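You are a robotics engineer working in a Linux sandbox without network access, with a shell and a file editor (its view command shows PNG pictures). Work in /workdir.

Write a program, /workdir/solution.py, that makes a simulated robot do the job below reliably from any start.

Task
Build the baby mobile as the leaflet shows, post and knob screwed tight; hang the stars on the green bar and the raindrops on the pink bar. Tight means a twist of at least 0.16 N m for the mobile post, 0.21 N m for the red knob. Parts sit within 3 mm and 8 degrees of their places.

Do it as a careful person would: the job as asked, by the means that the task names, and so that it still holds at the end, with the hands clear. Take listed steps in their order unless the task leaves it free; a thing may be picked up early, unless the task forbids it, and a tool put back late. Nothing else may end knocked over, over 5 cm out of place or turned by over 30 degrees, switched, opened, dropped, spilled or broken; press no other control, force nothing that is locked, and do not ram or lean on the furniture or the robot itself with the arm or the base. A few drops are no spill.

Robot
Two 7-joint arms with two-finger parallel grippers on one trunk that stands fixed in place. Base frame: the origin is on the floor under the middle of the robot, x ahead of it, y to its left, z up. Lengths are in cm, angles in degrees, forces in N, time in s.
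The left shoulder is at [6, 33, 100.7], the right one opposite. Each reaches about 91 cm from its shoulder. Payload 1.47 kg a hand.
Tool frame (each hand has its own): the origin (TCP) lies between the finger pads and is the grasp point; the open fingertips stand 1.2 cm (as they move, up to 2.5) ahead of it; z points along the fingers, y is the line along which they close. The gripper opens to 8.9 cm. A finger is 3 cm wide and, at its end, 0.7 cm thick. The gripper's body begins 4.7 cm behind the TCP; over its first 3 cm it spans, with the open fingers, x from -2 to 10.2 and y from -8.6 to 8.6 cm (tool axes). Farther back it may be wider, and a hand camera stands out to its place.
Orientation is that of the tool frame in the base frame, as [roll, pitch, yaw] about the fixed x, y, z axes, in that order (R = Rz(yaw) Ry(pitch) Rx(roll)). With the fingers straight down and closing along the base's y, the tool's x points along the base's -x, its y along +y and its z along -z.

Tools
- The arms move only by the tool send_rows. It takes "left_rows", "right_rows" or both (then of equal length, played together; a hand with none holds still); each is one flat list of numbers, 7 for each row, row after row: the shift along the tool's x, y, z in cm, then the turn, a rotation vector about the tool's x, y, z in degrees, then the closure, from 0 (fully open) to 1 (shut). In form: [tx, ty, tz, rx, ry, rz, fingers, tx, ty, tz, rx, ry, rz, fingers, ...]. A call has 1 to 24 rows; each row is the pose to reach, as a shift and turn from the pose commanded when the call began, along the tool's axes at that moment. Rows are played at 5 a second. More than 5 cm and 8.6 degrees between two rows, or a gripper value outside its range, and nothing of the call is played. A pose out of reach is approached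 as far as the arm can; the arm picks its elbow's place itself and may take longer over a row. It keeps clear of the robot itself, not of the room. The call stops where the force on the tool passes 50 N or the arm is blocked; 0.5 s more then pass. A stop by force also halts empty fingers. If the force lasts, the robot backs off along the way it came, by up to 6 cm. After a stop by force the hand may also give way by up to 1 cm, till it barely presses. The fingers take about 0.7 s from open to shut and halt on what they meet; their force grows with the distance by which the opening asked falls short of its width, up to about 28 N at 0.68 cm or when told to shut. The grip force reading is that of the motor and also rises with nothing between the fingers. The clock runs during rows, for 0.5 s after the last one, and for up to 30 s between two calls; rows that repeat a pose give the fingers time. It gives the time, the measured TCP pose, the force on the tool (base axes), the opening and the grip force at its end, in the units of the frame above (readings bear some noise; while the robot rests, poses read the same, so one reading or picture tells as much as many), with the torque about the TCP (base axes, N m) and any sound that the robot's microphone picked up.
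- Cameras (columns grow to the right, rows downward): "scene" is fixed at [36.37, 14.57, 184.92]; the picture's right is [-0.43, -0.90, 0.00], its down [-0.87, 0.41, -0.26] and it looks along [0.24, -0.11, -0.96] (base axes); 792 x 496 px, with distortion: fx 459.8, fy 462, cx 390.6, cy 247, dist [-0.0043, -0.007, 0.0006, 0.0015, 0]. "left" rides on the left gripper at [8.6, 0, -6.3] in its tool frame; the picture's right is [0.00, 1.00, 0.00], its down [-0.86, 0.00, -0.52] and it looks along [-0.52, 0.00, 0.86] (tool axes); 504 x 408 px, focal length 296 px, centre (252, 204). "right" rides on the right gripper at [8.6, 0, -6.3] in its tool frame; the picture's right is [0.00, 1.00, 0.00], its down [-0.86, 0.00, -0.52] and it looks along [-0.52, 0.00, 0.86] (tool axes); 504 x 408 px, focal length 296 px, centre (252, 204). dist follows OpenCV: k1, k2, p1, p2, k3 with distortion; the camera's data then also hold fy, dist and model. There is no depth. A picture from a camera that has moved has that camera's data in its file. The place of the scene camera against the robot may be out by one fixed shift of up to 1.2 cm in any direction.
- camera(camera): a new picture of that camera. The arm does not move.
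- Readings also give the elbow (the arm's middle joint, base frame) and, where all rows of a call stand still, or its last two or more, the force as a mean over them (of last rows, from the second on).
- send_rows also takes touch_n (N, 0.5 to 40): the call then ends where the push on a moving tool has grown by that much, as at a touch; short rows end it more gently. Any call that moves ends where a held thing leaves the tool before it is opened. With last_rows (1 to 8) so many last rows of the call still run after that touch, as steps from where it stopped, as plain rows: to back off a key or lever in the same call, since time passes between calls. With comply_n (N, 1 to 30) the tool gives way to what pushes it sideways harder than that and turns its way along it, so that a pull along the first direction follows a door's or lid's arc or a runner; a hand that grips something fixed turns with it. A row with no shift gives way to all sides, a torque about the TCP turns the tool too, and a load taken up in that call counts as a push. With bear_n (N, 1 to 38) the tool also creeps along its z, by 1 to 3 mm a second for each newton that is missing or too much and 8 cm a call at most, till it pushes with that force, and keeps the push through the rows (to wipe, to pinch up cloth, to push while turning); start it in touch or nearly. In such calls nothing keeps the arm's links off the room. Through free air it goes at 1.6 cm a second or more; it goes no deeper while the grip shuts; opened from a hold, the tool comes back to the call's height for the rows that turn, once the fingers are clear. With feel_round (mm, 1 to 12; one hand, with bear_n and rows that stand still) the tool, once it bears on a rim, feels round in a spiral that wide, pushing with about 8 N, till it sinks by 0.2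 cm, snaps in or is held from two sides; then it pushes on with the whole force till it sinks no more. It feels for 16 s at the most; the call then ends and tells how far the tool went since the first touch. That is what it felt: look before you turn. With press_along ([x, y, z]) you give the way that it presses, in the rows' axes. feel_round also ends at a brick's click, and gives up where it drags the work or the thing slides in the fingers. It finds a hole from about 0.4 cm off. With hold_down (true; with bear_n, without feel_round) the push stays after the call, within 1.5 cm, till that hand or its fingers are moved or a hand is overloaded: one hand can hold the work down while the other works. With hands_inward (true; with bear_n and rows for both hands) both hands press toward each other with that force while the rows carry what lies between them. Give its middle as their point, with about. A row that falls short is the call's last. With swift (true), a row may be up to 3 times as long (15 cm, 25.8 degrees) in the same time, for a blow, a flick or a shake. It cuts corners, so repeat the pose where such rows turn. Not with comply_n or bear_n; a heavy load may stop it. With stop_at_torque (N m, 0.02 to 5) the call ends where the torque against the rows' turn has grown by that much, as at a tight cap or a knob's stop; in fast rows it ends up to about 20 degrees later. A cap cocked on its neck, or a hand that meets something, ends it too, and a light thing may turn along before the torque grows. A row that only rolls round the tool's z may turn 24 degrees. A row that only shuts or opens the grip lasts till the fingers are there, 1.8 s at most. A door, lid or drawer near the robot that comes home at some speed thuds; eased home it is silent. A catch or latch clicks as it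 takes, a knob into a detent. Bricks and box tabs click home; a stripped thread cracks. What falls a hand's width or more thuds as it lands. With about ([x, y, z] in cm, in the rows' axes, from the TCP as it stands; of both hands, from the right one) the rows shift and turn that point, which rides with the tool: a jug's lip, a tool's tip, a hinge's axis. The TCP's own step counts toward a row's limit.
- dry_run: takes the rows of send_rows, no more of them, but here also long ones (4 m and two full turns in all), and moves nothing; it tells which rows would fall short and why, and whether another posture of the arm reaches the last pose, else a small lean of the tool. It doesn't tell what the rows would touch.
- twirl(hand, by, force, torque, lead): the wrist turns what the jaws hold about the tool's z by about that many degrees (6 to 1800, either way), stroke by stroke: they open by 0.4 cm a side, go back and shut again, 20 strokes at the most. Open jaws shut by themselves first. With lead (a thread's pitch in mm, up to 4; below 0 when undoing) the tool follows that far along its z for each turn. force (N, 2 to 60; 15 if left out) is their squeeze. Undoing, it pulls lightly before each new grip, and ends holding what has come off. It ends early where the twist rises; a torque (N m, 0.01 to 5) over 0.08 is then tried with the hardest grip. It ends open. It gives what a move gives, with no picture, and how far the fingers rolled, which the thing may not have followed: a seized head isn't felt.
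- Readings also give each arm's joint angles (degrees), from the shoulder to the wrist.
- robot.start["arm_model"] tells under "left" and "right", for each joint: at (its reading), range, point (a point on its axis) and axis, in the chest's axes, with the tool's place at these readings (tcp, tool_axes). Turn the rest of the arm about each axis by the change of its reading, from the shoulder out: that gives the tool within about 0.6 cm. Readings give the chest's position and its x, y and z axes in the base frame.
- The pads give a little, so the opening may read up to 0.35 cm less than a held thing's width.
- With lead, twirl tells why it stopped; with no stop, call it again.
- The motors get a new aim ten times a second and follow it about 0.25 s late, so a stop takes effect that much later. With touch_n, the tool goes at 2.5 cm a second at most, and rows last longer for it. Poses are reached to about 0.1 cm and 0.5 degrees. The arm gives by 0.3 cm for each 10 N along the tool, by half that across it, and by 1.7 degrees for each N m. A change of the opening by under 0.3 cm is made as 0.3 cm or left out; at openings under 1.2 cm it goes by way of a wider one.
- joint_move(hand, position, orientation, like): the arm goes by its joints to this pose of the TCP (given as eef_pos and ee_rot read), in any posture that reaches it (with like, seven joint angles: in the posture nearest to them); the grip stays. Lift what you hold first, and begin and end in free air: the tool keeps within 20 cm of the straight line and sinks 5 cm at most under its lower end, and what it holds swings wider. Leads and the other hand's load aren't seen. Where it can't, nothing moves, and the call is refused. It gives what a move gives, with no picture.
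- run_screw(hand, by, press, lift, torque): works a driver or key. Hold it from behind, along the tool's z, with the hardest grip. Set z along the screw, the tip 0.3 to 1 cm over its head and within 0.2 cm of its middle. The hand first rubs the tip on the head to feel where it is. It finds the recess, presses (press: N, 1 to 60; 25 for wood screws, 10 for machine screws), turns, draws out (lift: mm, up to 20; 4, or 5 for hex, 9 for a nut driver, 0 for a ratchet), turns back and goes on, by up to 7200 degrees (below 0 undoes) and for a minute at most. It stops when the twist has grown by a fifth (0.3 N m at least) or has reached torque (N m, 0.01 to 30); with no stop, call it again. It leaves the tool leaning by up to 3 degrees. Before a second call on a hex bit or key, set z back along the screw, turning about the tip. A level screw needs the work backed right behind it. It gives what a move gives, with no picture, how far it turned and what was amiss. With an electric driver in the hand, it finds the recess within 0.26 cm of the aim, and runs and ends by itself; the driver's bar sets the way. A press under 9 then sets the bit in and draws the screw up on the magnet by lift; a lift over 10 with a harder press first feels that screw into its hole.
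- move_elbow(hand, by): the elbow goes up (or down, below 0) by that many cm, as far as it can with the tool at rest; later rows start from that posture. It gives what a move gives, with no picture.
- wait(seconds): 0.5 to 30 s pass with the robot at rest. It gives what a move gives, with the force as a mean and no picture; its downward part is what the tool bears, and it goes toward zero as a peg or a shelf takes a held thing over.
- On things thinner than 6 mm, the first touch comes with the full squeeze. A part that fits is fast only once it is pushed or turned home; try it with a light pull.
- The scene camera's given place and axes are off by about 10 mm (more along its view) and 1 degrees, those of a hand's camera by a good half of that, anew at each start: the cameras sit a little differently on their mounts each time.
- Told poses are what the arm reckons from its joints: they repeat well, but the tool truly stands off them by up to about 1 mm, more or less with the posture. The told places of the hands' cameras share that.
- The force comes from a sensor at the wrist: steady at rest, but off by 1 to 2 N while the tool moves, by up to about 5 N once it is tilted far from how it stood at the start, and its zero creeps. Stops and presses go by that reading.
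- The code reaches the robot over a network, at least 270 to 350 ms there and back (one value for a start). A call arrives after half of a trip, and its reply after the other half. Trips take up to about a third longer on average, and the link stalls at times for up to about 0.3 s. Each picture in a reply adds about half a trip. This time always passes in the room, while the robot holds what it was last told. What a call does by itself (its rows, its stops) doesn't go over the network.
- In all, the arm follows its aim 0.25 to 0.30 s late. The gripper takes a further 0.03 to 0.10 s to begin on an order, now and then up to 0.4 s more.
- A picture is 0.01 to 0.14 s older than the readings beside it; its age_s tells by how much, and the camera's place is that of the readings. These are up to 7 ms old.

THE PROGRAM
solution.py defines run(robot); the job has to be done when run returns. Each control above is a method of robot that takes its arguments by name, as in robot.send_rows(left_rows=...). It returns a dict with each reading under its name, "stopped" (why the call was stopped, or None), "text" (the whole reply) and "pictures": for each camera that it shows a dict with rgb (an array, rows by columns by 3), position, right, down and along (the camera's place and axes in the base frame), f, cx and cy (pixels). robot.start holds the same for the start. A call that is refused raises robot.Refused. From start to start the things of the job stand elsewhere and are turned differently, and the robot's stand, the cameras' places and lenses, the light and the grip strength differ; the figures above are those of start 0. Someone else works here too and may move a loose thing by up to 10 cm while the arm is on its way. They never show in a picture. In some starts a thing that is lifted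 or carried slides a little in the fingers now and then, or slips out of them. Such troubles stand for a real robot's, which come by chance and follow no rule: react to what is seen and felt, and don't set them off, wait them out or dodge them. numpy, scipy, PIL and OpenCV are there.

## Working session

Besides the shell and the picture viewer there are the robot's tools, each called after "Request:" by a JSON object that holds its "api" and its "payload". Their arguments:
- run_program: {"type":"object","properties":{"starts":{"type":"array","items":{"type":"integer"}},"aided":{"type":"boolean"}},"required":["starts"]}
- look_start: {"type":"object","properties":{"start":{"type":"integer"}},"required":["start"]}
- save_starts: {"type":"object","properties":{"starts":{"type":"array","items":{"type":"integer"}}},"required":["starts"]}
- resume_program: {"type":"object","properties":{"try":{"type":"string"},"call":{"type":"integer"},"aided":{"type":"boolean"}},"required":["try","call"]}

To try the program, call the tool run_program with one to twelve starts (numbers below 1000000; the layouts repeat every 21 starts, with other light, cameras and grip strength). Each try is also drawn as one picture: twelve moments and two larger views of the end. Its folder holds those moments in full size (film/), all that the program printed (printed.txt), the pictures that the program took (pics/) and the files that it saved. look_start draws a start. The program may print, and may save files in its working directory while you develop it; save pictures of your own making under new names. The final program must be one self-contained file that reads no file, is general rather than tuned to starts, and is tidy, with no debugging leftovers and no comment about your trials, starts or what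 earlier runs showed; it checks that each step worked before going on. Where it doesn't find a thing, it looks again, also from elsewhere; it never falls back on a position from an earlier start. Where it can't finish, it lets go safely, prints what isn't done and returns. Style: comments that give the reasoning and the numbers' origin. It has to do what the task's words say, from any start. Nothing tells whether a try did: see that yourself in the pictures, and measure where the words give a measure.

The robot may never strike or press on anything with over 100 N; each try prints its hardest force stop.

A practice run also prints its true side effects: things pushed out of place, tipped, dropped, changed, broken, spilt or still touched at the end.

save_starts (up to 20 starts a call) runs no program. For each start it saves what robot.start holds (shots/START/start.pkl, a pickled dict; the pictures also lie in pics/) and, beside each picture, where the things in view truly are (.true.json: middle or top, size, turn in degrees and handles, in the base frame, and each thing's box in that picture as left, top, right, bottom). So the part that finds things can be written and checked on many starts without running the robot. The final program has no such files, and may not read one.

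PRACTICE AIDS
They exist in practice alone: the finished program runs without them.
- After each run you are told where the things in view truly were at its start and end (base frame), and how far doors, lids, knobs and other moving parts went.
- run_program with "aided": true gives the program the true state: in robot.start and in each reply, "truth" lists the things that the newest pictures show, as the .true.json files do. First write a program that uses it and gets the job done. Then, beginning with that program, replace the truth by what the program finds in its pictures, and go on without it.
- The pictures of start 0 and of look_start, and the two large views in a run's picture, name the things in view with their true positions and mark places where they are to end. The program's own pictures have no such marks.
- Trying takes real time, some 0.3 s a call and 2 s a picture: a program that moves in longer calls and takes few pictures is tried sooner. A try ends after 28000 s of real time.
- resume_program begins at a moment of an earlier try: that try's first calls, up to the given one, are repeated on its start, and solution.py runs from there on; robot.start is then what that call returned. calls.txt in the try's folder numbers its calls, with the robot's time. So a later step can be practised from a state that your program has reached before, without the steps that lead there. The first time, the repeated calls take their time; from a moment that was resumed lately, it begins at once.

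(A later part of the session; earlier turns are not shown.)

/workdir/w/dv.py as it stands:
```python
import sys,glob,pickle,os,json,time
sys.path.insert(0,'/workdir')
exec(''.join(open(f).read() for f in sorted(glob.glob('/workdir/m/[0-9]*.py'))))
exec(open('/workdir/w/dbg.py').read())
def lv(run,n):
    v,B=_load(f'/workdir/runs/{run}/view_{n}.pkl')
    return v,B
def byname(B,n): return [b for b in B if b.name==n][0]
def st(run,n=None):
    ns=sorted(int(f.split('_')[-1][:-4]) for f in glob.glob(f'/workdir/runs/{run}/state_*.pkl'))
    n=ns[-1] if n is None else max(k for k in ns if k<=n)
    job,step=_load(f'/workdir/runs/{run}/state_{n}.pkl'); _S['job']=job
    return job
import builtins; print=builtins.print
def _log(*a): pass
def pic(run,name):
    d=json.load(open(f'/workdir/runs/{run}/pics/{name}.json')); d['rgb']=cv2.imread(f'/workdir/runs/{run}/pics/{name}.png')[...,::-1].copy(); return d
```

```bash
cd /workdir && cat m/2_vision.py
```

```text
# ---------------------------------------------------------------- pictures

# Hue (middle, half-width) and the saturation at which a colour starts and is sure, once the table
# has been balanced to grey. Pink is washed out to pale lilac where the light glances off it.
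HUES = {'wood': (34, 13, 0.22, 0.38), 'yellow': (50, 9, 0.30, 0.50), 'green': (120, 30, 0.15, 0.35),
        'blue': (205, 20, 0.22, 0.42), 'pink': (325, 26, 0.08, 0.25), 'red': (2, 11, 0.35, 0.58)}


def tint(colour, rgb):
    """How much each pixel looks like that colour, from 0 to 1; the table is (1, 1, 1)."""
    hue, saturation, value = np.moveaxis(cv2.cvtColor(rgb, cv2.COLOR_RGB2HSV), -1, 0)
    if colour in HUES:
        middle, width, faint, sure = HUES[colour]
        return (ramp(np.abs(wrap(hue - middle)), width + 5, width - 3)
                * ramp(saturation, faint, sure) * ramp(value, 0.1, 0.25))
    if colour == 'ink':
        return ramp(saturation, 0.25, 0.45)
    if colour == 'black':
        return ramp(value, 0.7, 0.3)
    if colour == 'grey':
        return ramp(saturation, 0.2, 0.1) * ramp(value, 0.3, 0.5) * ramp(value, 1.45, 1.25)
    # Upright paper catches less light than the white drum's top.
    return ramp(saturation, 0.3, 0.2) * ramp(value, 1.03, 1.2 if colour == 'paper' else 1.4)


def in_work_area(points, nearest=40, farthest=115, spread=72):
    """Whether points lie in the sector ahead of the robot where its table can be."""
    distance = norm(points[..., :2])
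    return (distance > nearest) & (distance < farthest) & (np.abs(heading(points)) < spread)


class Camera:
    """A camera's pose in the frame that carries it: as told, and a correction that is fitted."""

    def __init__(self, picture, carrier=np.eye(4)):
        self.told = inverse(carrier) @ frame(picture['along'], picture['right'], picture['position'])
        self.error = np.eye(4)


class View:
    """One picture, with the pose of the tool that took it and that tool's fingers."""

    def __init__(self, picture, camera, tool=np.eye(4), fingers=()):
        self.camera, self.tool, self.fingers = camera, tool, list(fingers)
        self.matrix = np.array([[picture['f'], 0, picture['cx'] - 0.5],
                                [0, picture.get('fy', picture['f']), picture['cy'] - 0.5], [0, 0, 1]])
        self.rgb = picture['rgb'].astype(np.float32)
        if 'dist' in picture:
            self.rgb = cv2.undistort(self.rgb, self.matrix, np.asarray(picture['dist']))
        self.size = np.array(self.rgb.shape[1::-1])
        self.rgb /= np.float32(self.table_colour())

    def without_fingers(self):
        view = copy.copy(self)
        view.fingers = []
        return view

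    def table_colour(self):
        """The grey table shows this picture's colour cast and exposure."""
        pixels = np.mgrid[:self.size[0]:4, :self.size[1]:4].reshape(2, -1).T
        rays, eye = self.rays(pixels) @ self.pose[:3, :3].T, place(self.pose)
        spots = eye + rays * ((TABLE - eye[2]) / np.minimum(rays[:, 2:], -1e-3))
        on_table = in_work_area(spots, 58, 95, 55)
        colours = self.rgb[pixels[:, 1], pixels[:, 0]][on_table if on_table.mean() > 0.1 else ...]
        colours = np.vstack([colours[colours.min(1) > 45], (128, 128, 128)])
        hues, cast = colours / colours.mean(1, keepdims=True), np.ones(3)
        for spread in (0.25, 0.12, 0.06):
            distance = norm(hues - cast)
            grey = distance <= max(spread, distance.min())
            cast = np.median(hues[grey], 0)
        return cast * np.median(colours[grey].mean(1))

    @property
    def pose(self):
        return self.tool @ self.camera.told @ self.camera.error

    def pixels(self, local):
        """Pixels of points in the camera's frame; those behind it land outside the picture."""
        scaled = local / np.maximum(local[..., 2:], 1e-3)
        return np.where(local[..., 2:] > 1, (scaled @ self.matrix.T)[..., :2], -1e4)

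    def project(self, points):
        return self.pixels(carry(inverse(self.pose), points))

    def rays(self, pixels):
        """Rays in the camera's frame, each of depth 1."""
        return np.c_[pixels, np.ones(len(pixels))] @ inverse(self.matrix).T

    def inside(self, pixels, border=5):
        return ((pixels > border) & (pixels < self.size - 1 - border)).all(-1)

    def sample(self, layer, points):
        """A layer's values at the points' pixels; zero outside the picture."""
        column, row = np.moveaxis(np.clip(self.project(points) + 1.5, 0, self.size + 1).astype(int), -1, 0)
        return np.pad(layer, 1)[row, column]

    def uncovered(self, bodies):
        """1 for the pixels that show neither these bodies nor the fingers."""
        layer = np.ones(self.rgb.shape[:2], np.float32)
        for body in (*bodies, *self.fingers):
            for piece in body.shape.pieces:
                local = carry(inverse(self.pose) @ body.seen_from(self), piece.corners)
                if local[:, 2].max() > 1.5:
                    pixels = self.pixels(np.maximum(local, (-np.inf, -np.inf, 1.5)))
                    cv2.fillConvexPoly(layer, cv2.convexHull(np.int32(pixels + 0.5)), 0)
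        return layer

    def cast(self, pixels, bodies):
        """Depth and colour of the first piece along each pixel's ray."""
        rays = self.rays(pixels)
        depth, colour = np.full(len(rays), np.inf), np.full(len(rays), '', 'U8')
        for body in (*bodies, *self.fingers):
            to_body = inverse(body.seen_from(self)) @ self.pose
            eye, ways = place(to_body), rays @ to_body[:3, :3].T
            lines = unit(ways)

            def passing(solid):
                offset = solid.centre - eye
                return np.flatnonzero(offset @ offset - (lines @ offset) ** 2 < solid.radius ** 2)

            for piece in body.shape.pieces if len(passing(body.shape)) else ():
                near = passing(piece)
                slope = ways[near] @ piece.planes[:, :3].T + 1e-12
                reach = -(piece.planes[:, :3] @ eye + piece.planes[:, 3]) / slope
                enter = np.where(slope < 0, reach, 0).max(1)
                hit = (enter < np.where(slope > 0, reach, np.inf).min(1)) & (enter < depth[near])
                depth[near[hit]], colour[near[hit]] = enter[hit], piece.colour
        return depth, colour


# ---------------------------------------------------------------- fitting outlines to edges

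class Outline:
    """Points of a body's outline that a view should show, each with the colours on its two sides."""

    def __init__(self, view, body, others):
        self.view, self.body = view, body
        edges, colours = body.shape.edges, body.shape.edge_colours
        eye = np.r_[place(inverse(body.seen_from(view)) @ view.pose), 1]
        rim = ((edges[:, 9:13] @ eye > 0) != (edges[:, 13:17] @ eye > 0)) & (colours != 'mask')
        self.edges, inner = edges[rim], colours[rim]
        local, pixels, normals = self.projected()
        keep = np.flatnonzero(view.inside(pixels))
        keep = keep[thin(np.c_[pixels[keep], np.round(normals[keep]) * 2.5], 2.5)]
        depth, outer = view.cast(pixels[keep] + 1.5 * normals[keep], [body, *others])
        shown = (depth > local[keep, 2] - 0.3) & (outer != inner[keep]) & (outer != 'mask')
        self.edges, self.inner, self.outer = self.edges[keep[shown]], inner[keep[shown]], outer[shown]

    def projected(self):
        """The points in the camera's frame, their pixels, and their outward normals in the picture."""
        pose = inverse(self.view.pose) @ self.body.seen_from(self.view)
        local = carry(pose, self.edges[:, :3])
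        across = np.cross(local, self.edges[:, 3:6] @ pose[:3, :3].T)
        across *= np.sign(np.sum(across * (local - carry(pose, self.edges[:, 6:9])), 1))[:, None]
        return local, self.view.pixels(local), unit(across[:, :2])

    def search(self, reach):
        """Looks for each point's edge within reach (cm) along its normal.

        Returns the points, normals, offsets in pixels, and how convincing each edge is (0 to 1).
        """
        local, pixels, normals = self.projected()
        step = np.maximum(reach * self.view.matrix[0, 0] / np.maximum(local[:, 2], 1) / 12, 0.5)
        along = np.arange(-16, 17) * step[:, None]
        spots = (pixels[:, None] + along[..., None] * normals[:, None]).astype(np.float32)
        rgb = cv2.remap(self.view.rgb, spots[..., 0], spots[..., 1], cv2.INTER_LINEAR,
                        borderMode=cv2.BORDER_REPLICATE)
        # Shading darkens a part's side and the table at its foot, so hue tells more than brightness.
        hues = 1.5 * rgb / (rgb.mean(-1, keepdims=True) + 0.5)
        signal = np.where(np.isin(self.inner, list(HUES))[:, None, None], hues, rgb)
        change = norm(signal[:, 5:-3] - signal[:, 3:-5])
        # The right edge has the part's colour on its inner side only; a hole, on its outer side.
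        fits = np.full(change.shape, 0.7)
        for colour in {*self.inner, *self.outer} & {*HUES, 'white', 'paper', 'black'}:
            score = tint(colour, rgb)
            drop = score[:, :-8] - score[:, 8:]
            fits[self.inner == colour] = drop[self.inner == colour]
            mouth = (self.inner == 'hole') & (self.outer == colour)
            fits[mouth] = 0.5 - 0.5 * drop[mouth]
        merit = np.sqrt(change) * (np.maximum(fits, 0) + 0.15)
        best = (merit * (1 - 0.5 * np.linspace(-1, 1, 25) ** 2)).argmax(1)
        rows = np.arange(len(best))
        window = np.clip(best[:, None] + np.arange(-2, 3), 0, 24)
        weights = change[rows[:, None], window] ** 4 + 1e-12
        offset = ((weights * window).sum(1) / weights.sum(1) - 12) * step
        return local, normals, offset, ramp(merit[rows, best], 0.05, 0.25)


class Fit(namedtuple('Fit', 'body good bad rough')):
    """A fitted body, and how many of its outline points do and do not lie on an edge.

    rough: the mean square of their distances from the edges, each cut off at 1.4 mm.
    """

    @property
    def support(self):
        return self.good / (self.good + self.bad + 5)

    @property
    def worth(self):
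        """For comparing fits of one thing: few misses tell more than many hits."""
        return self.good ** 0.5 * self.support ** 3


# How far a pose may well be off: three shifts, and three turns about the body's middle.
FIXED = (1e-4,) * 6
LEVEL = (1, 1, 1e-4, 1e-4, 1e-4, 15)  # on the table, as it lay before
LYING = (1, 1, 0.1, 0.7, 0.7, 15)     # on the table
LEANING = (1.5, 1.5, 1, 12, 12, 15)   # on some other part
GRIPPED = (0.6, 0.1, 0.5, 2, 8, 2)    # between the pads, in the tool's axes
STANDING = (1, 1, 0.1, 0.3, 0.3, 10)  # the mobile
UPRIGHT = (1, 1, 0.3, 0.3, 0.3, 1)    # a screw on its stud


def fit(bodies, slacks, views, others=(), reaches=(1.2, 0.6, 0.3, 0.15), camera=None):
    """Moves the bodies' outlines onto the edges in the views, by robust least squares.

    Returns a Fit for each body and leaves the given ones as they are. A camera that is given
    has its error fitted too.
    """
    first, bodies = bodies, [body.at(body.pose) for body in bodies]
    slack = np.r_[np.ravel(slacks), (0.6, 0.6, 0.6, 0.7, 0.7, 0.7) if camera else FIXED]
    for reach in reaches:
        outlines = [(k, Outline(view, body, [b for b in (*bodies, *others) if b is not body]))
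                    for k, body in enumerate(bodies) for view in views]
        for _ in range(3):
            pairs = [(b.middle - a.middle, b.pose @ inverse(a.pose)) for a, b in zip(first, bodies)]
            error = camera.error if camera else np.eye(4)
            moved = np.concatenate([np.r_[offset, rotation_vector(turned)]
                                    for offset, turned in pairs + [(place(error), error)]])
            matrix, vector = np.diag(slack ** -2.0), -moved / slack ** 2
            good, bad, rough = np.zeros((3, len(bodies)))
            for k, outline in outlines:
                if not len(outline.edges):
                    continue
                view, body = outline.view, bodies[k]
                local, normals, offset, merit = outline.search(reach)
                scale = view.matrix[0, 0] / np.maximum(local[:, 2], 1)
                pull = np.c_[normals, -np.sum(normals * local[:, :2], 1) / local[:, 2]] * scale[:, None]
                to_camera = inverse(view.pose) @ body.seen_from(view) @ inverse(body.pose)
                lever = local - carry(to_camera, body.middle[None])
                rows = np.zeros((len(local), len(slack)))
                rows[:, 6 * k:6 * k + 3] = pull @ to_camera[:3, :3]
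                rows[:, 6 * k + 3:6 * k + 6] = np.radians(np.cross(lever, pull) @ to_camera[:3, :3])
                rows[:, -6:] = -np.c_[pull, np.radians(np.cross(local, pull))]
                # Neighbouring points share their errors, so each counts as if it were 2 px off.
                spread = 0.7 + 0.35 * reach * scale
                weight = merit / (1 + (offset / spread) ** 2) ** 2 / (1.3 + spread) ** 2
                matrix += rows.T @ (rows * weight[:, None])
                vector += rows.T @ (offset * weight)
                agree = merit * ramp(np.abs(offset) - 0.04 * scale, 2.0, 1.0)
                good[k] += agree.sum()
                bad[k] += (1 - agree).sum()
                rough[k] += np.minimum((offset / scale) ** 2, 0.02).sum()
            steps = np.linalg.solve(matrix, vector).reshape(-1, 6)
            for body, step in zip(bodies, steps):
                body.pose = shift(step[:3]) @ swing(body.pose, body.middle, step[3:])
            if camera:
                camera.error = camera.error @ shift(steps[-1, :3]) @ turn(steps[-1, 3:])
    return [Fit(*values) for values in zip(bodies, good, bad, (rough + 0.02) / (good + bad + 1))]


def refit(body, views, others, reaches=(1.2, 0.6, 0.3, 0.15)):
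    """Fits a loose body flat on the table, or on something else if the edges clearly say so."""
    flat = body.laid_flat()
    result, = fit([flat], [LYING], views, others, reaches)
    if result.support < 0.9 and abs(flat.middle[2] - body.middle[2]) > 0.2:
        raised, = fit([body], [LYING], views, others, reaches)
        result = raised if raised.worth > 1.1 * result.worth else result
    if result.support < 0.9 and len(views) > 1:
        leaning, = fit([body], [LEANING], views, others, (2.0, *reaches))
        if leaning.worth > 1.25 * result.worth and leaning.support > 0.7 and leaning.body.height > -0.25:
            return leaning
    return result


def hole_shown(view, poses):
    """For poses of the knob: up to 1 if the view shows its hole there, down to -1 if it should but fails to.

    Closing the gaps in the red area gives the face as it would look without a hole. The hole is
    50 to 90 % darker than that; a shadow, 35 % at the most.
    """
    mouths = place(poses @ shift(-1.3 * Z))
    lines, red = mouths - place(view.pose), view.rgb[..., 0]

    def disc(diameter):
        radius = int(diameter / 2 * view.matrix[0, 0] / max(norm(lines[0]), 5))
        return cv2.getStructuringElement(cv2.MORPH_ELLIPSE, (2 * radius + 1,) * 2)

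    # Squared colours are more saturated, so a face that the light washes out still counts as red.
    face = cv2.morphologyEx(red * tint('red', view.rgb ** 2), cv2.MORPH_CLOSE, disc(1.1))
    dark = ramp(view.sample(cv2.dilate(1 - (red + 0.03) / (face + 0.03), disc(0.4)), mouths), 0.35, 0.5)
    facing = np.sum(unit(lines) * poses[:, :3, 2], 1)
    return (dark * ramp(facing, 0.15, 0.35)
            - (1 - dark) * ramp(facing, 0.35, 0.55) * (view.sample(face, mouths) > 0.1))


def knob_up(knob, before, views, others):
    """The knob is nearly a ball: its hole narrows the choice, then the least rough outline wins."""
    axis = Z if before is None else before[:3, 2]
    poses = np.vstack([(SPINS if abs(rest[2, 2]) < 0.9 else SAME) @ rest for rest in KNOB.rests])
    poses = shift(knob.middle * (X + Y) + (TABLE + knob.height * (knob.height > 1)) * Z) @ poses
    shown = sum(hole_shown(view, poses) for view in views)
    # The outlines differ by 1 mm, which is under a pixel from more than 30 cm away.
    near = [view for view in views if norm(place(view.pose) - knob.middle) < 30]
    fits = [fit([knob.at(pose)], [(1, 1, 0.3, 0.7, 0.7, 15)], near or views, others, (0.4, 0.2))[0]
            for pose in poses[shown > shown.max() - 0.4]]
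    habit = 0.8 if near else 0.1
    return min(fits, key=lambda each: each.rough * (habit if each.body.pose[:3, 2] @ axis > 0.94 else 1))


def way_up(result, before, views, others):
    """Settles which side of a fitted knob or bar is up; their outlines change little as they roll."""
    shape, best = result and result.body.shape, None
    if shape is KNOB:
        best = knob_up(result.body, before, views, others)
    elif shape in (GREEN, PINK) and result.support < 0.9:
        fits = [fit([result.body.at(pose)], [LEANING], views, others, (0.8, 0.4, 0.15))[0]
                for pose in result.body.pose @ turns(X, range(0, 360, 30))]
        best = max((each for each in fits if each.support > 0.9 and each.worth > 1.25 * result.worth),
                   key=lambda each: each.worth, default=None)
    return refit(best.body, views, others, (0.3, 0.15)) if best else result


# ---------------------------------------------------------------- finding things

def probes(shape, rest):
    """Points on the top of a resting shape, and points on the table around it."""
    skin = carry(rest, np.vstack([0.85 * p.skin + 0.15 * p.centre for p in shape.pieces
                                  if p.colour == shape.colour]))
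    inner = skin[skin[:, 2] > 0.3 * skin[:, 2].max()]
    footprint = carry(rest, shape.skin) * (X + Y)
    cell = max(0.7, shape.radius / 8)
    around = grid(shape.radius + 2 * cell, 0.4)
    outer = around[np.abs(cKDTree(footprint).query(around)[0] - 1.3 * cell) < 0.2]
    return inner[thin(inner, cell)], outer[thin(outer, 1.5 * cell)] + 0.5 * Z


def guesses(view, shape, others, spots):
    """(score, pose) for ways the shape may lie on the spots: its colour on it, grey round it."""
    shown = view.uncovered(others)
    own, grey = tint(shape.colour, view.rgb) * shown, tint('grey', view.rgb) * shown
    if shape.colour == 'wood':  # the parts are brighter than the table, the furniture's legs darker
        own *= ramp(view.rgb.max(-1), 0.2, 1.0)
    spots = spots[thin(spots, max(0.6, shape.radius / 12))]
    found = []
    for rest in shape.rests:
        inner, outer = probes(shape, rest)
        cross = carry(rest, shape.centre[None]) + 0.9 * np.array([X, Y, -X, -Y, 0 * Z])
        ring = carry(SPINS, np.array([(shape.radius + 1.5) * X]))[:, 0]
        # Of a part that lies across the foot, only the ends stand out.
        near = spots[(view.sample(own, spots[:, None] + cross).max(1) > 0.3) | (spots[:, 2] > TABLE)]
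        near = near[(view.sample(grey, near[:, None] + ring).mean(1) > 0.12) | (near[:, 2] > TABLE)]
        upright = len(shape.twins) > 2 and abs(rest[2, 2]) > 0.9
        yaws = turns(Z, [0] if upright else np.arange(0, 360, np.clip(100 / shape.radius, 6, 30)))
        scores = np.array([
            view.sample(1.5 * own - 0.5 * shown, near[:, None] + carry(yaw, inner)).mean(1)
            + view.sample(0.5 * grey - own, near[:, None] + carry(yaw, outer)).mean(1) for yaw in yaws])
        for _ in range(3 if len(near) else 0):
            j, i = np.unravel_index(scores.argmax(), scores.shape)
            found.append((scores[j, i], shift(near[i]) @ yaws[j] @ rest))
            scores[np.ix_(yaws[:, 0, :2] @ yaws[j, 0, :2] > 0, norm(near - near[i]) < shape.radius)] = -1
    return found


def leaflet_guesses(view, shape, others, spots):
    """Its paper is as pale as the robot's arms, so the leaflet is known by its printed pictures."""
    def on_sheet(*rows):  # (height, places across), read off a picture of it
        return np.array([(x, (z - 0.3) * LEAN, z) for z, xs in rows for x in xs])

    printed = on_sheet((19, (-17, -13)), (12.6, (-15, -5, 5, 15)), (9.7, (-15, -5, 5, 15)),
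                       (6.3, (-10,)), (4.2, (9, 11)), (2.3, (-10,)))
    blank = on_sheet((2, (-19, -15, -4, 0, 4, 16, 19)), (5.5, (-19, -15, -4, 16, 19)))
    paper, grey = tint('paper', view.rgb) * view.uncovered(others), tint('grey', view.rgb)
    ink = cv2.dilate(tint('ink', view.rgb), np.ones((5, 5), np.uint8))
    spots = spots[thin(spots, 1.0)]
    spots = spots[view.sample(paper, spots + 3 * Z) > 0.2]
    if not len(spots):
        return []
    poses = (shift(spots)[:, None] @ turns(Z, range(-160, -10, 3))).reshape(-1, 4, 4)
    scores = (view.sample(ink, carry(poses, printed)).mean(1)
              * view.sample(paper * (1 - ink), carry(poses, blank)).mean(1)
              * view.sample(grey, carry(poses, np.outer(range(-18, 19, 6), X) - 2 * Y)).mean(1))
    return [(scores.max() ** (1 / 3), poses[scores.argmax()])]


def locate(body, views, others, spots):
    """The best Fit of the body on any of the spots, or None if it is not in the views."""
    guess = leaflet_guesses if body.shape is LEAFLET else guesses
    found = [each for view in views for each in guess(view, body.shape, others, spots)]
    found.sort(key=lambda each: -each[0])
    best, most, rests = None, 0, []
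    reaches = (max(1.2, body.shape.radius / 8), 1.0, 0.5, 0.15)
    for score, pose in found:
        rests.append(body.shape.rest_of(pose))
        if score > max(0.3, 0.6 * found[0][0]) and rests.count(rests[-1]) <= 4:
            result = refit(body.at(pose), views, others, reaches)
            # Some rests differ only in a hole or notch; the usual one wins unless the edges object.
            worth = result.worth * score ** 0.5 * (1 if rests[-1] else 1.1)
            known = any(b.shape is body.shape and norm(b.middle - result.body.middle) < 2 for b in others)
            if result.support > 0.45 and worth > most and not known:
                best, most = result, worth
    return way_up(best, body.pose, views, others)


def table_sides(view, points):
    """Half-planes (a, b, c), with a x + b y + c < 0 on the table that the points rest on.

    Its top measures 130 x 72 cm. Each pair of sides is tried at every place round the points, and
    only what lies between all the well-marked pairs counts as table.
    """
    rgb = cv2.GaussianBlur(view.rgb, (0, 0), 0.8)

    def pairs(normal, width):
        along, across = points @ normal, points @ np.cross(Z, normal)
        offsets = np.arange(along.max() - width, along.min(), 0.4)
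        line = np.outer(np.linspace(across.min(), across.max(), 60), np.cross(Z, normal)) + TABLE * Z
        marks = np.zeros(len(offsets))
        for side, outward in ((offsets, -0.8), (offsets + width, 0.8)) if len(offsets) else ():
            inner, outer, deep = (np.dstack([view.sample(rgb[..., c], line + np.outer(side + step, normal)[:, None])
                                             for c in range(3)]) for step in (-outward, outward, -4 * outward))
            step = norm(inner - outer) - norm(inner - deep)  # the table itself is plain
            marks += (ramp(step, 0.02, 0.2) * tint('grey', inner) * outer.any(-1)).mean(1)
        return [(mark, [np.r_[-normal[:2], offset], np.r_[normal[:2], -offset - width]])
                for mark, offset in zip(marks, offsets)]

    def well_marked(found):
        best = max(mark for mark, _ in found)
        return np.vstack([sides for mark, sides in found if mark >= 0.9 * best - 0.08])

    long_sides = well_marked([pair for yaw in range(-60, 61) for pair in pairs(toward(yaw), 72)])
    return np.vstack([long_sides, well_marked(pairs(toward(heading(long_sides[1::2].mean(0)) + 90), 130))])
```

```bash
cd /workdir && ls runs/060_start254 runs/060_start259; ls runs/060_start254/pics | wc -l; cat w/sheet.py; cat w/slips.py; ls runs/060_start259/pics | sed -n 200,330p | tr '\n' ' '
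```

```text
runs/060_start254:
calls.txt
film
film.png
pics
printed.txt
solution.py

runs/060_start259:
calls.txt
film
film.png
pics
printed.txt
solution.py
1110
import sys,glob,re
from PIL import Image, ImageDraw
run,a,b=sys.argv[1],int(sys.argv[2]),int(sys.argv[3])
num=lambda f:int(re.search(r'pics/(\d+)_',f).group(1))
fs=[f for f in sorted(glob.glob(f'/workdir/runs/{run}/pics/*.png'),key=num) if a<=num(f)<=b]
print(len(fs))
W,H=336,272; cols=6
im=Image.new('RGB',(cols*W,((len(fs)+cols-1)//cols)*H))
for k,f in enumerate(fs):
    p=Image.open(f).resize((W,H)); ImageDraw.Draw(p).text((3,3),f.split('/')[-1],fill=(255,255,0)); im.paste(p,((k%cols)*W,(k//cols)*H))
im.save('/workdir/w/sheet.png')
exec(open('/workdir/w/dv.py').read())
import re
rows=[]
for f in sorted(glob.glob('/workdir/runs/0[3-9][0-9]_*/log.txt')):
    run=f.split('/')[-2]; L=open(f).read().split('\n')
    for i,l in enumerate(L):
        m=re.search(r'^\[(\d+) .*TROUBLE the (.*) slipped out of the fingers < (.*)',l)
        if not m: continue
        n,name=int(m.group(1)),m.group(2)
        ns=sorted(int(g.split('_')[-1][:-4]) for g in glob.glob(f'/workdir/runs/{run}/state_*.pkl'))
        ns=[k for k in ns if k>=n]
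        if not ns: continue
        try: job,_=_load(f'/workdir/runs/{run}/state_{ns[0]}.pkl')
        except Exception as e: continue
        c=[b for b in job.bodies if b.name==name and not b.sure]
        if not c: continue
        b=max(c,key=lambda b:b.middle[2])
        end=None
        for l2 in L[i:]:
            if 'nowhere' in l2: break
            m2=re.search(r'believe '+name+r' True sup \S+ n \S+ \[([^\]]*)\] \[([^\]]*)\]',l2)
            if m2 and 'held' not in l2:
                p=shift([float(x) for x in m2.group(1).split()]); p[:3,:3]=Rotation.from_euler('xyz',[float(x) for x in m2.group(2).split()],degrees=True).as_matrix()
                e=b.at(p).middle
                if any(o is not b and o.name==name and norm(o.middle-e)<2 for o in job.bodies): continue
                end=e; break
        # time since the grip
        g=[l2 for l2 in L[:i] if ' grip ' in l2][-1]; dt=int(l.split()[1][:-2])-int(g.split()[1][:-2])
        rows.append((name,b.height,run,n,b.middle,end,job.off_table(b.middle),dt,m.group(3).replace('send < ','').replace('play < ','').replace('travel < go < ','go ')[:28], level_distance(b.middle,place(job.mobile.pose))))
for r in sorted(rows,key=lambda r:(r[0][-3:],r[1])):
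    print(f'{r[0]:9s} h {r[1]:5.1f} {r[2]} {r[3]:4d} at',np.round(r[4][:2]),'edge %.0f mob %.0f'%(r[6],r[9]),'moved',None if r[5] is None else np.round((r[5]-r[4])[:2]),'dt',r[7],r[8])
1262_right.png 1266_right.json 1266_right.png 1271_right.json 1271_right.png 1274_right.json 1274_right.png 127_left.json 127_left.png 1281_left.json 1281_left.png 1285_left.json 1285_left.png 1289_left.json 1289_left.png 1292_left.json 1292_left.png 1295_left.json 1295_left.png 1298_left.json 1298_left.png 1301_left.json 1301_left.png 1304_left.json 1304_left.png 1308_scene.json 1308_scene.png 130_left.json 130_left.png 1311_right.json 1311_right.png 1314_right.json 1314_right.png 1317_right.json 1317_right.png 1320_right.json 1320_right.png 1323_right.json 1323_right.png 1326_right.json 1326_right.png 1331_right.json 1331_right.png 1334_right.json 1334_right.png 1337_right.json 1337_right.png 1340_right.json 1340_right.png 1343_right.json 1343_right.png 1346_right.json 1346_right.png 1349_right.json 1349_right.png 1352_right.json 1352_right.png 1355_right.json 1355_right.png 1358_right.json 1358_right.png 1361_right.json 1361_right.png 1365_right.json 1365_right.png 1369_right.json 1369_right.png 1373_right.json 1373_right.png 1379_left.json 1379_left.png 1383_left.json 1383_left.png 1387_left.json 1387_left.png 1390_left.json 1390_left.png 1393_left.json 1393_left.png 1396_left.json 1396_left.png 1399_left.json 1399_left.png 139_left.json 139_left.png 1402_left.json 1402_left.png 1406_scene.json 1406_scene.png 1409_right.json 1409_right.png 1412_right.json 1412_right.png 1415_right.json 1415_right.png 1418_right.json 1418_right.png 1421_right.json 1421_right.png 1424_right.json 1424_right.png 1429_right.json 1429_right.png 142_left.json 142_left.png 1432_right.json 1432_right.png 1435_right.json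 1435_right.png 1438_right.json 1438_right.png 1441_right.json 1441_right.png 1444_right.json 1444_right.png 1447_right.json 1447_right.png 1450_right.json 1450_right.png 1453_right.json 1453_right.png 1456_right.json 1456_right.png 1459_right.json 1459_right.png 1462_right.json 1462_right.png 1465_right.json 1465_right.png 1468_right.json 1468_right.png 
```

```bash
cd /workdir && for r in 254 259; do echo == $r; ls runs/060_start$r/pics | grep scene.png | sed 's/_scene.png//' | sort -n | tr '\n' ' '; echo; done; cat m/3_arm.py
```

```text
== 254
000 004 068 160 170 555 585 596 860 870 1026 1131 1142 1242 1342 1442 1453 1553 1651 1751 1762 1862 1962 2060 2071 2171 2270 2367 2378 
== 259
000 004 783 885 898 1001 1102 1198 1209 1308 1406 1503 1516 1615 1717 1815 1826 1925 2024 2124 2137 


# ---------------------------------------------------------------- arm kinematics

APART = 19  # the robot lets a wrist come about 18 cm near the other arm's column


class Chain:
    """One arm's joints, in degrees, from the model that the robot gives at the start."""

    def __init__(self, start, side):
        model = start['arm_model'][side]
        chest, tool = shift(start['chest position']), shift(model['tcp'])
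        chest[:3, :3] = np.transpose(start['chest axes'])
        tool[:3, :3] = np.transpose(model['tool_axes'])
        self.tool = chest @ frame(tool[:3, 2], tool[:3, 0], place(tool))
        self.at, self.range = np.array(model['at']), np.array(model['range'])
        self.points = carry(chest, np.array(model['point']))
        self.axes = unit(np.array(model['axis']) @ chest[:3, :3].T)
        # With all joints at zero the arm stands straight up in the x-z plane.
        upright, points, axes = (part[0] for part in self.forward(np.zeros((1, 7))))
        self.shoulder = points[0]
        self.neighbour = carry(chest, np.array(model['point']) * (1, -1, 1))[0]  # the other shoulder
        self.signs = np.sign(axes @ (Y + Z))
        links = np.diff(points[[0, 3, 4]], axis=0)
        self.lengths, self.slants = norm(links), np.arctan2(links[:, 0], links[:, 2])
        self.wrist_side, _, self.wrist_back = np.abs(place(upright) - points[4])

    def forward(self, joints):
        """Tool poses, joint points and joint axes for a stack of joint angles."""
        steps = turn(((joints - self.at)[..., None] * self.axes).reshape(-1, 3)).reshape(-1, 7, 4, 4)
        steps[..., :3, 3] = self.points - np.einsum('njab,jb->nja', steps[..., :3, :3], self.points)
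        for j in range(1, 7):
            steps[:, j] = steps[:, j - 1] @ steps[:, j]
        points = np.einsum('njab,jb->nja', steps[..., :3, :3], self.points) + place(steps)
        return steps[:, 6] @ self.tool, points, np.einsum('njab,jb->nja', steps[..., :3, :3], self.axes)

    def tools(self, joints):
        """Tool poses for joint angles in an array of any shape."""
        return self.forward(joints.reshape(-1, 7))[0].reshape(*joints.shape[:-1], 4, 4)

    def solve(self, poses):
        """Elbow-up joint angles for a stack of tool poses, and their strain (inf: out of reach)."""
        up, down = self.branch(poses, 1), self.branch(poses, -1)
        better = down[1] < up[1]
        return np.where(better[:, None], down[0], up[0]), np.where(better, down[1], up[1])

    def branch(self, poses, bend):
        """The wrist sits to the forearm's side of the tool's axis, so the two are found in turns."""
        along, (upper, fore) = poses[:, :3, 2], self.lengths
        back = place(poses) - self.wrist_back * along - self.shoulder
        forearm = unit(back) - 0.4 * Z
        for _ in range(6):
            side = -bend * unit(forearm - along * np.sum(forearm * along, 1, keepdims=True))
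            wrist = back + self.wrist_side * side
            out, span = unit(wrist * (X + Y)), norm(wrist)
            elbow = np.arccos(np.clip((span ** 2 - upper ** 2 - fore ** 2) / (2 * upper * fore), -1, 1))
            lean = (np.arctan2(norm(wrist[:, :2]), wrist[:, 2])
                    - np.arctan2(fore * np.sin(elbow), upper + fore * np.cos(elbow)))
            dip = (lean + elbow - self.slants[1])[:, None]
            before, forearm = forearm, out * np.sin(dip) + Z * np.cos(dip)
        hinge = np.cross(along, side)

        def roll(a, b, axis):
            return np.arctan2(np.sum(np.cross(a, b) * axis, 1), np.sum(a * b, 1))

        joints = np.degrees(np.column_stack([
            np.arctan2(out[:, 1], out[:, 0]), lean - self.slants[0], 0 * lean,
            elbow + self.slants[0] - self.slants[1], roll(np.cross(Z, out), hinge, forearm),
            roll(forearm, along, hinge), roll(-side, poses[:, :3, 0], along)])) * self.signs
        room = np.minimum(joints - self.range[:, 0], self.range[:, 1] - joints).min(1)
        elbow, wrist_turn, wrist_bend = np.degrees(elbow), np.abs(joints[:, 4]), np.abs(joints[:, 5])
        apart = level_distance(wrist + self.shoulder, self.neighbour) - APART
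        reached = ((elbow > 12) & (room > 12) & (wrist_turn < 135) & (apart > 3)
                   & (norm(forearm - before) < 0.02))
        # A straight elbow or wrist leaves the arm no way to make small corrections.
        strain = (2 * ramp(elbow, 40, 10) ** 2 + ramp(room, 40, 10) + ramp(wrist_bend, 35, 10)
                  + (wrist_turn / 110) ** 2 + (joints[:, 6] / 220) ** 2 + 0.5 * (bend < 0)
                  + ramp(apart, 12, 3))
        return joints, np.where(reached, strain, np.inf)

    def follow(self, poses, joints):
        """The joint angles by which the robot will track these rows, or None if it cannot.

        Like its controller, this takes the least joint motion from each row to the next.
        """
        path = []
        for pose in poses:
            before = joints
            for _ in range(8):
                now, points, axes = (part[0] for part in self.forward(joints[None]))
                error = np.r_[(place(pose) - place(now)) / 30,
                              np.radians(rotation_vector(pose @ inverse(now)))]
                if norm(error) < 2e-3:
                    break
                jacobian = np.vstack([np.cross(axes, place(now) - points).T / 30, axes.T])
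                joints = joints + np.degrees(
                    jacobian.T @ np.linalg.solve(jacobian @ jacobian.T + 1e-3 * np.eye(6), error))
            room = np.minimum(joints - self.range[:, 0], self.range[:, 1] - joints).min()
            if norm(error) > 4e-3 or room < 2 or np.abs(joints - before).max() > 25:
                return None
            path.append(joints)

    def links(self, joints):
        """Balls along the forearm and wrist, for a stack of joint angles."""
        points = self.forward(joints)[1]
        share = np.linspace(0, 1, 5)[:, None]
        return points[:, 3, None] * (1 - share) + points[:, 4, None] * share, np.full(5, 6.0)


def straight(start, goal, step=3.0, step_angle=7.0):
    """Rows along a straight line, with no more than these steps between them."""
    offset, vector = place(goal) - place(start), rotation_vector(goal @ inverse(start))
    count = int(max(norm(offset) / step, norm(vector) / step_angle)) + 1
    share = np.arange(1, count + 1)[:, None] / count
    poses = turn(share * vector) @ start
    poses[:, :3, 3] = place(start) + share * offset
    return poses


class Room:
    """What must not be touched: the table's plane and the skins of the given bodies."""

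    FAR = 4.0  # larger gaps are all as good

    def __init__(self, bodies):
        points = [carry(b.pose, b.shape.skin) for b in bodies] + [np.zeros((1, 3))]
        self.tree = cKDTree(np.vstack(points))

    def gap(self, centres, radii, table=True):
        """For each set of balls, its least distance from anything."""
        distance = self.tree.query(centres, distance_upper_bound=np.max(radii) + self.FAR)[0]
        if table:
            distance = np.minimum(distance, centres[..., 2] - TABLE)
        return np.minimum((distance - radii).min(-1), self.FAR)

    def hand_gap(self, poses, gap, table=True):
        balls = hand_balls(gap)
        return self.gap(carry(poses, balls[:, :3]), balls[:, 3], table)

    def body_gap(self, poses, shape, table=True):
        return self.gap(carry(poses, shape.skin[thin(shape.skin, 0.9)]), 0, table)


# ---------------------------------------------------------------- moving an arm

SPARE = 1.3  # how much wider than a part the fingers open


class Arm:
    """Moves one arm and keeps its latest readings."""

    def __init__(self, robot, side):
        self.robot, self.side = robot, side
        self.chain = Chain(robot.start, side)
        self.outward = np.sign(self.chain.shoulder[1])
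        self.closure, self.held, self.parked = 0.0, None, False
        self.gripped = self.first_seen = None  # the held part's pose at first: as aimed, as fitted
        self.missed = []  # poses that it did not get to
        self.random = np.random.default_rng(0)
        self.read(robot.start)
        self.camera = Camera(robot.start['pictures'][side], self.pose)

    def read(self, reply):
        def reading(name):
            return np.array(reply[f'{self.side}_{name}'], float)

        self.pose = shift(reading('eef_pos'))
        self.pose[:3, :3] = Rotation.from_euler('xyz', reading('ee_rot'), degrees=True).as_matrix()
        self.joints, self.gap = reading('joint angles'), float(reading('finger_gap'))
        self.force, self.torque = reading('contact_force'), reading('torque')

    def rest(self):
        self.read(self.robot.wait(seconds=0.5))

    def look(self):
        """A View from the hand, taken at rest so that picture and reading agree."""
        self.rest()
        picture = self.robot.camera(camera=self.side)['pictures'][self.side]
        fingers = [Body('finger', shape, shift((0, side * self.gap / 2, fingertip(self.gap))), self)
                   for shape, side in zip(FINGERS, (-1, 1))]
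        return View(picture, self.camera, self.pose, fingers)

    def send(self, poses, **options):
        """Plays the poses as rows; tells why it stopped, if it did.

        Rows count from the measured pose, so each call also makes up for the last one's error.
        """
        for first in range(0, len(poses), 24):
            if first and not alike(self.pose, poses[first], 5, 8.6):  # the most that a row may step
                return 'it fell short'
            steps = inverse(self.pose) @ np.array(poses[first:first + 24])
            rows = np.c_[place(steps), rotation_vector(steps), np.full(len(steps), self.closure)]
            reply = self.robot.send_rows(**{self.side + '_rows': rows.ravel().tolist()}, **options)
            self.read(reply)
            if self.held and self.gap < 0.3:
                lost = self.unload()
                lost.sure = False
                raise Trouble(f'the {lost.name} slipped out of the fingers')
            if reply['stopped']:
                return reply['stopped']
        return None

    def play(self, poses):
        self.parked = False
        stopped = self.send(poses)
        if stopped or norm(place(self.pose) - place(poses[-1])) > 1.0:
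            self.missed.append(poses[-1])
            raise Trouble(f'the {self.side} arm did not arrive: {stopped or "out of reach"}')

    def line(self, goal, step=3.0, step_angle=7.0):
        self.play(straight(self.pose, goal, step, step_angle))

    def settle(self, goal):
        """Goes to a near pose as exactly as the readings can tell."""
        for _ in range(3):
            self.line(goal, 1.5, 5)
            if alike(goal, self.pose, 0.035, 0.16):
                break

    def feel(self, goal, step=0.2, force=3.0):
        """Goes slowly toward the goal; True if it touched something on the way."""
        return bool(self.send(straight(self.pose, goal, step, 2), touch_n=force))

    def approach(self, goal):
        """Brings the empty fingers to a part, ready to stop should they meet something."""
        if not self.feel(goal, 0.4, 5):
            self.settle(goal)
        elif norm(place(goal) - place(self.pose)) > 0.4:
            self.missed.append(goal)
            raise Trouble(f'the {self.side} fingers met something')

    def fingers(self, gap):
        closure = float(np.clip(1 - gap / OPEN, 0, 1))
        if abs(closure - self.closure) > 0.01:
            self.closure = closure
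            self.send([self.pose])

    def grip(self, width):
        """Shuts the fingers; True if they stop at that width. The pads give by up to 0.35 cm."""
        self.fingers(0)
        return -0.5 < self.gap - width < 0.3

    def let_go(self, back):
        """Opens a little and draws the fingers back along their length."""
        if self.closure == 1:
            self.fingers(self.gap + SPARE)
        self.line(self.pose @ shift(-back * Z), 1.5)

    def unload(self):
        """Books the held body as lying where it is now."""
        body, self.held = self.held, None
        body.pose, body.holder = self.pose @ body.pose, None
        return body

    def upright(self, point, roll):
        """The tool pointing down at the point, rolled clockwise from the middle of the last joint."""
        pose = frame(-Z, point - self.chain.shoulder, point)
        return pose @ turn((roll + self.outward * self.chain.solve(pose[None])[0][0, 6]) * Z)

    def roll_to(self, goal, angle):
        """Rolls the empty hand by that angle about its own axis, and ends at the goal."""
        self.play(goal @ turns(Z, np.linspace(-angle, 0, int(abs(angle) / 20) + 2)))
        self.settle(goal)

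    def leeway(self, room, poses):
        """The least distance of the hand and its load from anything, for each pose."""
        gaps = room.hand_gap(poses, self.gap)
        return np.minimum(gaps, room.body_gap(poses @ self.held.pose, self.held.shape)) if self.held else gaps

    def clearance(self, room, poses, joints):
        """The same, with the forearm and the robot's own columns taken into account."""
        links, radii = self.chain.links(joints)
        # The arm's own column stands under its shoulder; the hand is about 12 cm in radius.
        return np.min([self.leeway(room, poses), room.gap(links, radii),
                       level_distance(links, self.chain.neighbour).min(1) - APART,
                       level_distance(place(poses), self.chain.shoulder) - 22], 0)

    def rows_along(self, corners):
        """Evenly spaced rows, and their joint angles, along a polyline of joint angles."""
        joints = np.vstack([np.linspace(a, b, int(np.abs(b - a).max() / 2) + 2)
                            for a, b in zip(corners, corners[1:])])
        poses = self.chain.tools(joints)
        steps = inverse(poses[:-1]) @ poses[1:]
        size = np.maximum(norm(place(steps)) / (3.0 if self.held else 4.0),
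                          norm(rotation_vector(steps)) / 7.5)
        length = np.r_[0, np.cumsum(size)]
        marks = np.linspace(0, length[-1], int(length[-1]) + 2)
        joints = np.column_stack([np.interp(marks, length, column) for column in joints.T])
        return self.chain.tools(joints), joints

    def doorways(self, pose, joints, count):
        """Joint angles at the pose or, ever more often, at a pose 10 cm back from it or over it."""
        ways = (Z, -pose[:3, 2], unit((self.chain.shoulder - place(pose)) * (X + Y)))
        paths = (self.chain.follow(straight(pose, shift(10 * way) @ pose), joints) for way in ways)
        ends = np.array([joints] + [path[-1] for path in paths if path is not None])
        far = self.random.random(count) < np.linspace(-0.2, 2, count)
        return ends[far * self.random.integers(len(ends), size=count), None]

    def detours(self, goal, end, hazard, count=900):
        """Polylines of joint angles to the goal, over random corners; the cheapest first.

        hazard(points) tells how much dearer it is to carry the load through those points.
        """
        first, last = self.doorways(self.pose, self.joints, count), self.doorways(goal, end, count)
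        share = self.random.choice((0, 0.15, 0.35), (count, 2, 1)) * [[1], [-1]] + [[0], [1]]
        even, boldness = first + share * (last - first), 2.5 * np.linspace(0, 1, count)[:, None, None] ** 1.3
        detour = self.random.normal((0, -14, 0, 6, 0, 0, 0), (14, 14, 0, 18, 0, 10, 0), (count, 2, 7))
        detour[..., 5] -= detour[..., 1] + detour[..., 3]  # the wrist keeps the tool's pitch
        middle = even + boldness * detour
        # A turning wrist makes the tool sag toward the robot, so every third way is drawn in space.
        start, stop, poses = (self.chain.tools(joints[::3]) for joints in (first, last, even))
        poses[..., :3, 3] = (place(start) + share[::3] * place(stop - start)
                             + boldness[::3] * self.random.normal((2, 0, 1), 3, place(poses).shape))
        middle[::3] = self.chain.solve(poses.reshape(-1, 4, 4))[0].reshape(-1, 2, 7)
        middle = np.clip(middle, *(self.chain.range + (8, -8)).T)
        corners = np.concatenate([0 * first + self.joints, first, middle, last, 0 * last + end], 1)
        halves = corners.repeat(2, 1)
        halves = (halves[:, 1:] + halves[:, :-1]) / 2
        poses = self.chain.tools(halves)
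        price = norm(np.diff(place(poses), axis=1)) + 0.1 * norm(np.diff(halves, axis=1))
        if self.held:
            risk = hazard(carry(poses, self.held.middle[None])[..., 0, :])
            price *= 1 + (risk[:, 1:] + risk[:, :-1]) / 2
        return corners[np.argsort(price.sum(1))]

    def route(self, goal, room, hazard):
        """Rows to the goal that keep clear of the room, or None."""
        (end,), (strain,) = self.chain.solve(goal[None])
        if strain == np.inf:
            return None
        at_ends = self.clearance(room, np.array([self.pose, goal]), np.array([self.joints, end]))
        for margin in (2.5, 1.8, 1.2, 1.2):  # the arm cuts corners by about 1 cm
            for way in self.detours(goal, end, hazard):
                poses, joints = self.rows_along(way)
                poses[-1] = goal
                gone = np.r_[0, np.cumsum(norm(np.diff(place(poses), axis=0)))]
                need = np.minimum(margin, np.minimum(at_ends[0] + gone / 8,
                                                     at_ends[1] + (gone[-1] - gone) / 8) - 0.25)
                if (self.clearance(room, poses, joints) < need).any():
                    continue
                between = np.vstack([straight(a, b, 1.0) for a, b in zip(poses, poses[1:])])
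                if self.leeway(room, between).min() < min(0.8, at_ends.min() - 0.25):
                    continue  # a thin peg fits between two rows
                joints = self.chain.follow(poses, self.joints)
                if (joints is not None and room.gap(*self.chain.links(joints)).min() > 0.5
                        and not self.mirrored(goal, joints[-1], 12)):
                    return poses[1:]
        return None

    def mirrored(self, pose, joints, margin=0):
        """Whether the upper arm has rolled past 90 degrees, as it may where it passes the vertical.

        In that posture the shoulder soon meets its stop. Only parking undoes it.
        """
        return abs(joints[2]) > 90 - margin and not alike(pose, self.parking, 1, 5)

    def raise_elbow(self):
        """Brings the elbow back up if it has swung out."""
        if abs(self.joints[2]) > 25:
            self.read(self.robot.move_elbow(hand=self.side, by=15))

    def strain(self, poses):
        """The price of each pose for this arm; poses like one that it has missed cost more."""
        strain = self.chain.solve(poses)[1]
        for missed in self.missed:
            parallel = norm((poses - missed)[:, :3, :3]).max(1) < 0.4
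            strain += 3 * (parallel & (norm(place(poses) - place(missed)) < 12))
        return strain

    def park(self):
        """Also takes the elbow-up posture that all plans assume; rows slowly drift away from it."""
        joints = self.chain.solve(self.parking[None])[0][0]
        if np.abs(joints - self.joints).max() > 8:
            angles = Rotation.from_matrix(self.parking[:3, :3]).as_euler('xyz', degrees=True)
            self.read(self.robot.joint_move(hand=self.side, position=place(self.parking).tolist(),
                                            orientation=angles.tolist(), like=joints.tolist()))
        self.parked = True

    @property
    def parking(self):
        """Beside the work, high over the table, the camera facing away from the robot."""
        return frame(-Z, X + 0.8 * self.outward * Y, self.chain.shoulder + (27, 23 * self.outward, 3))
```

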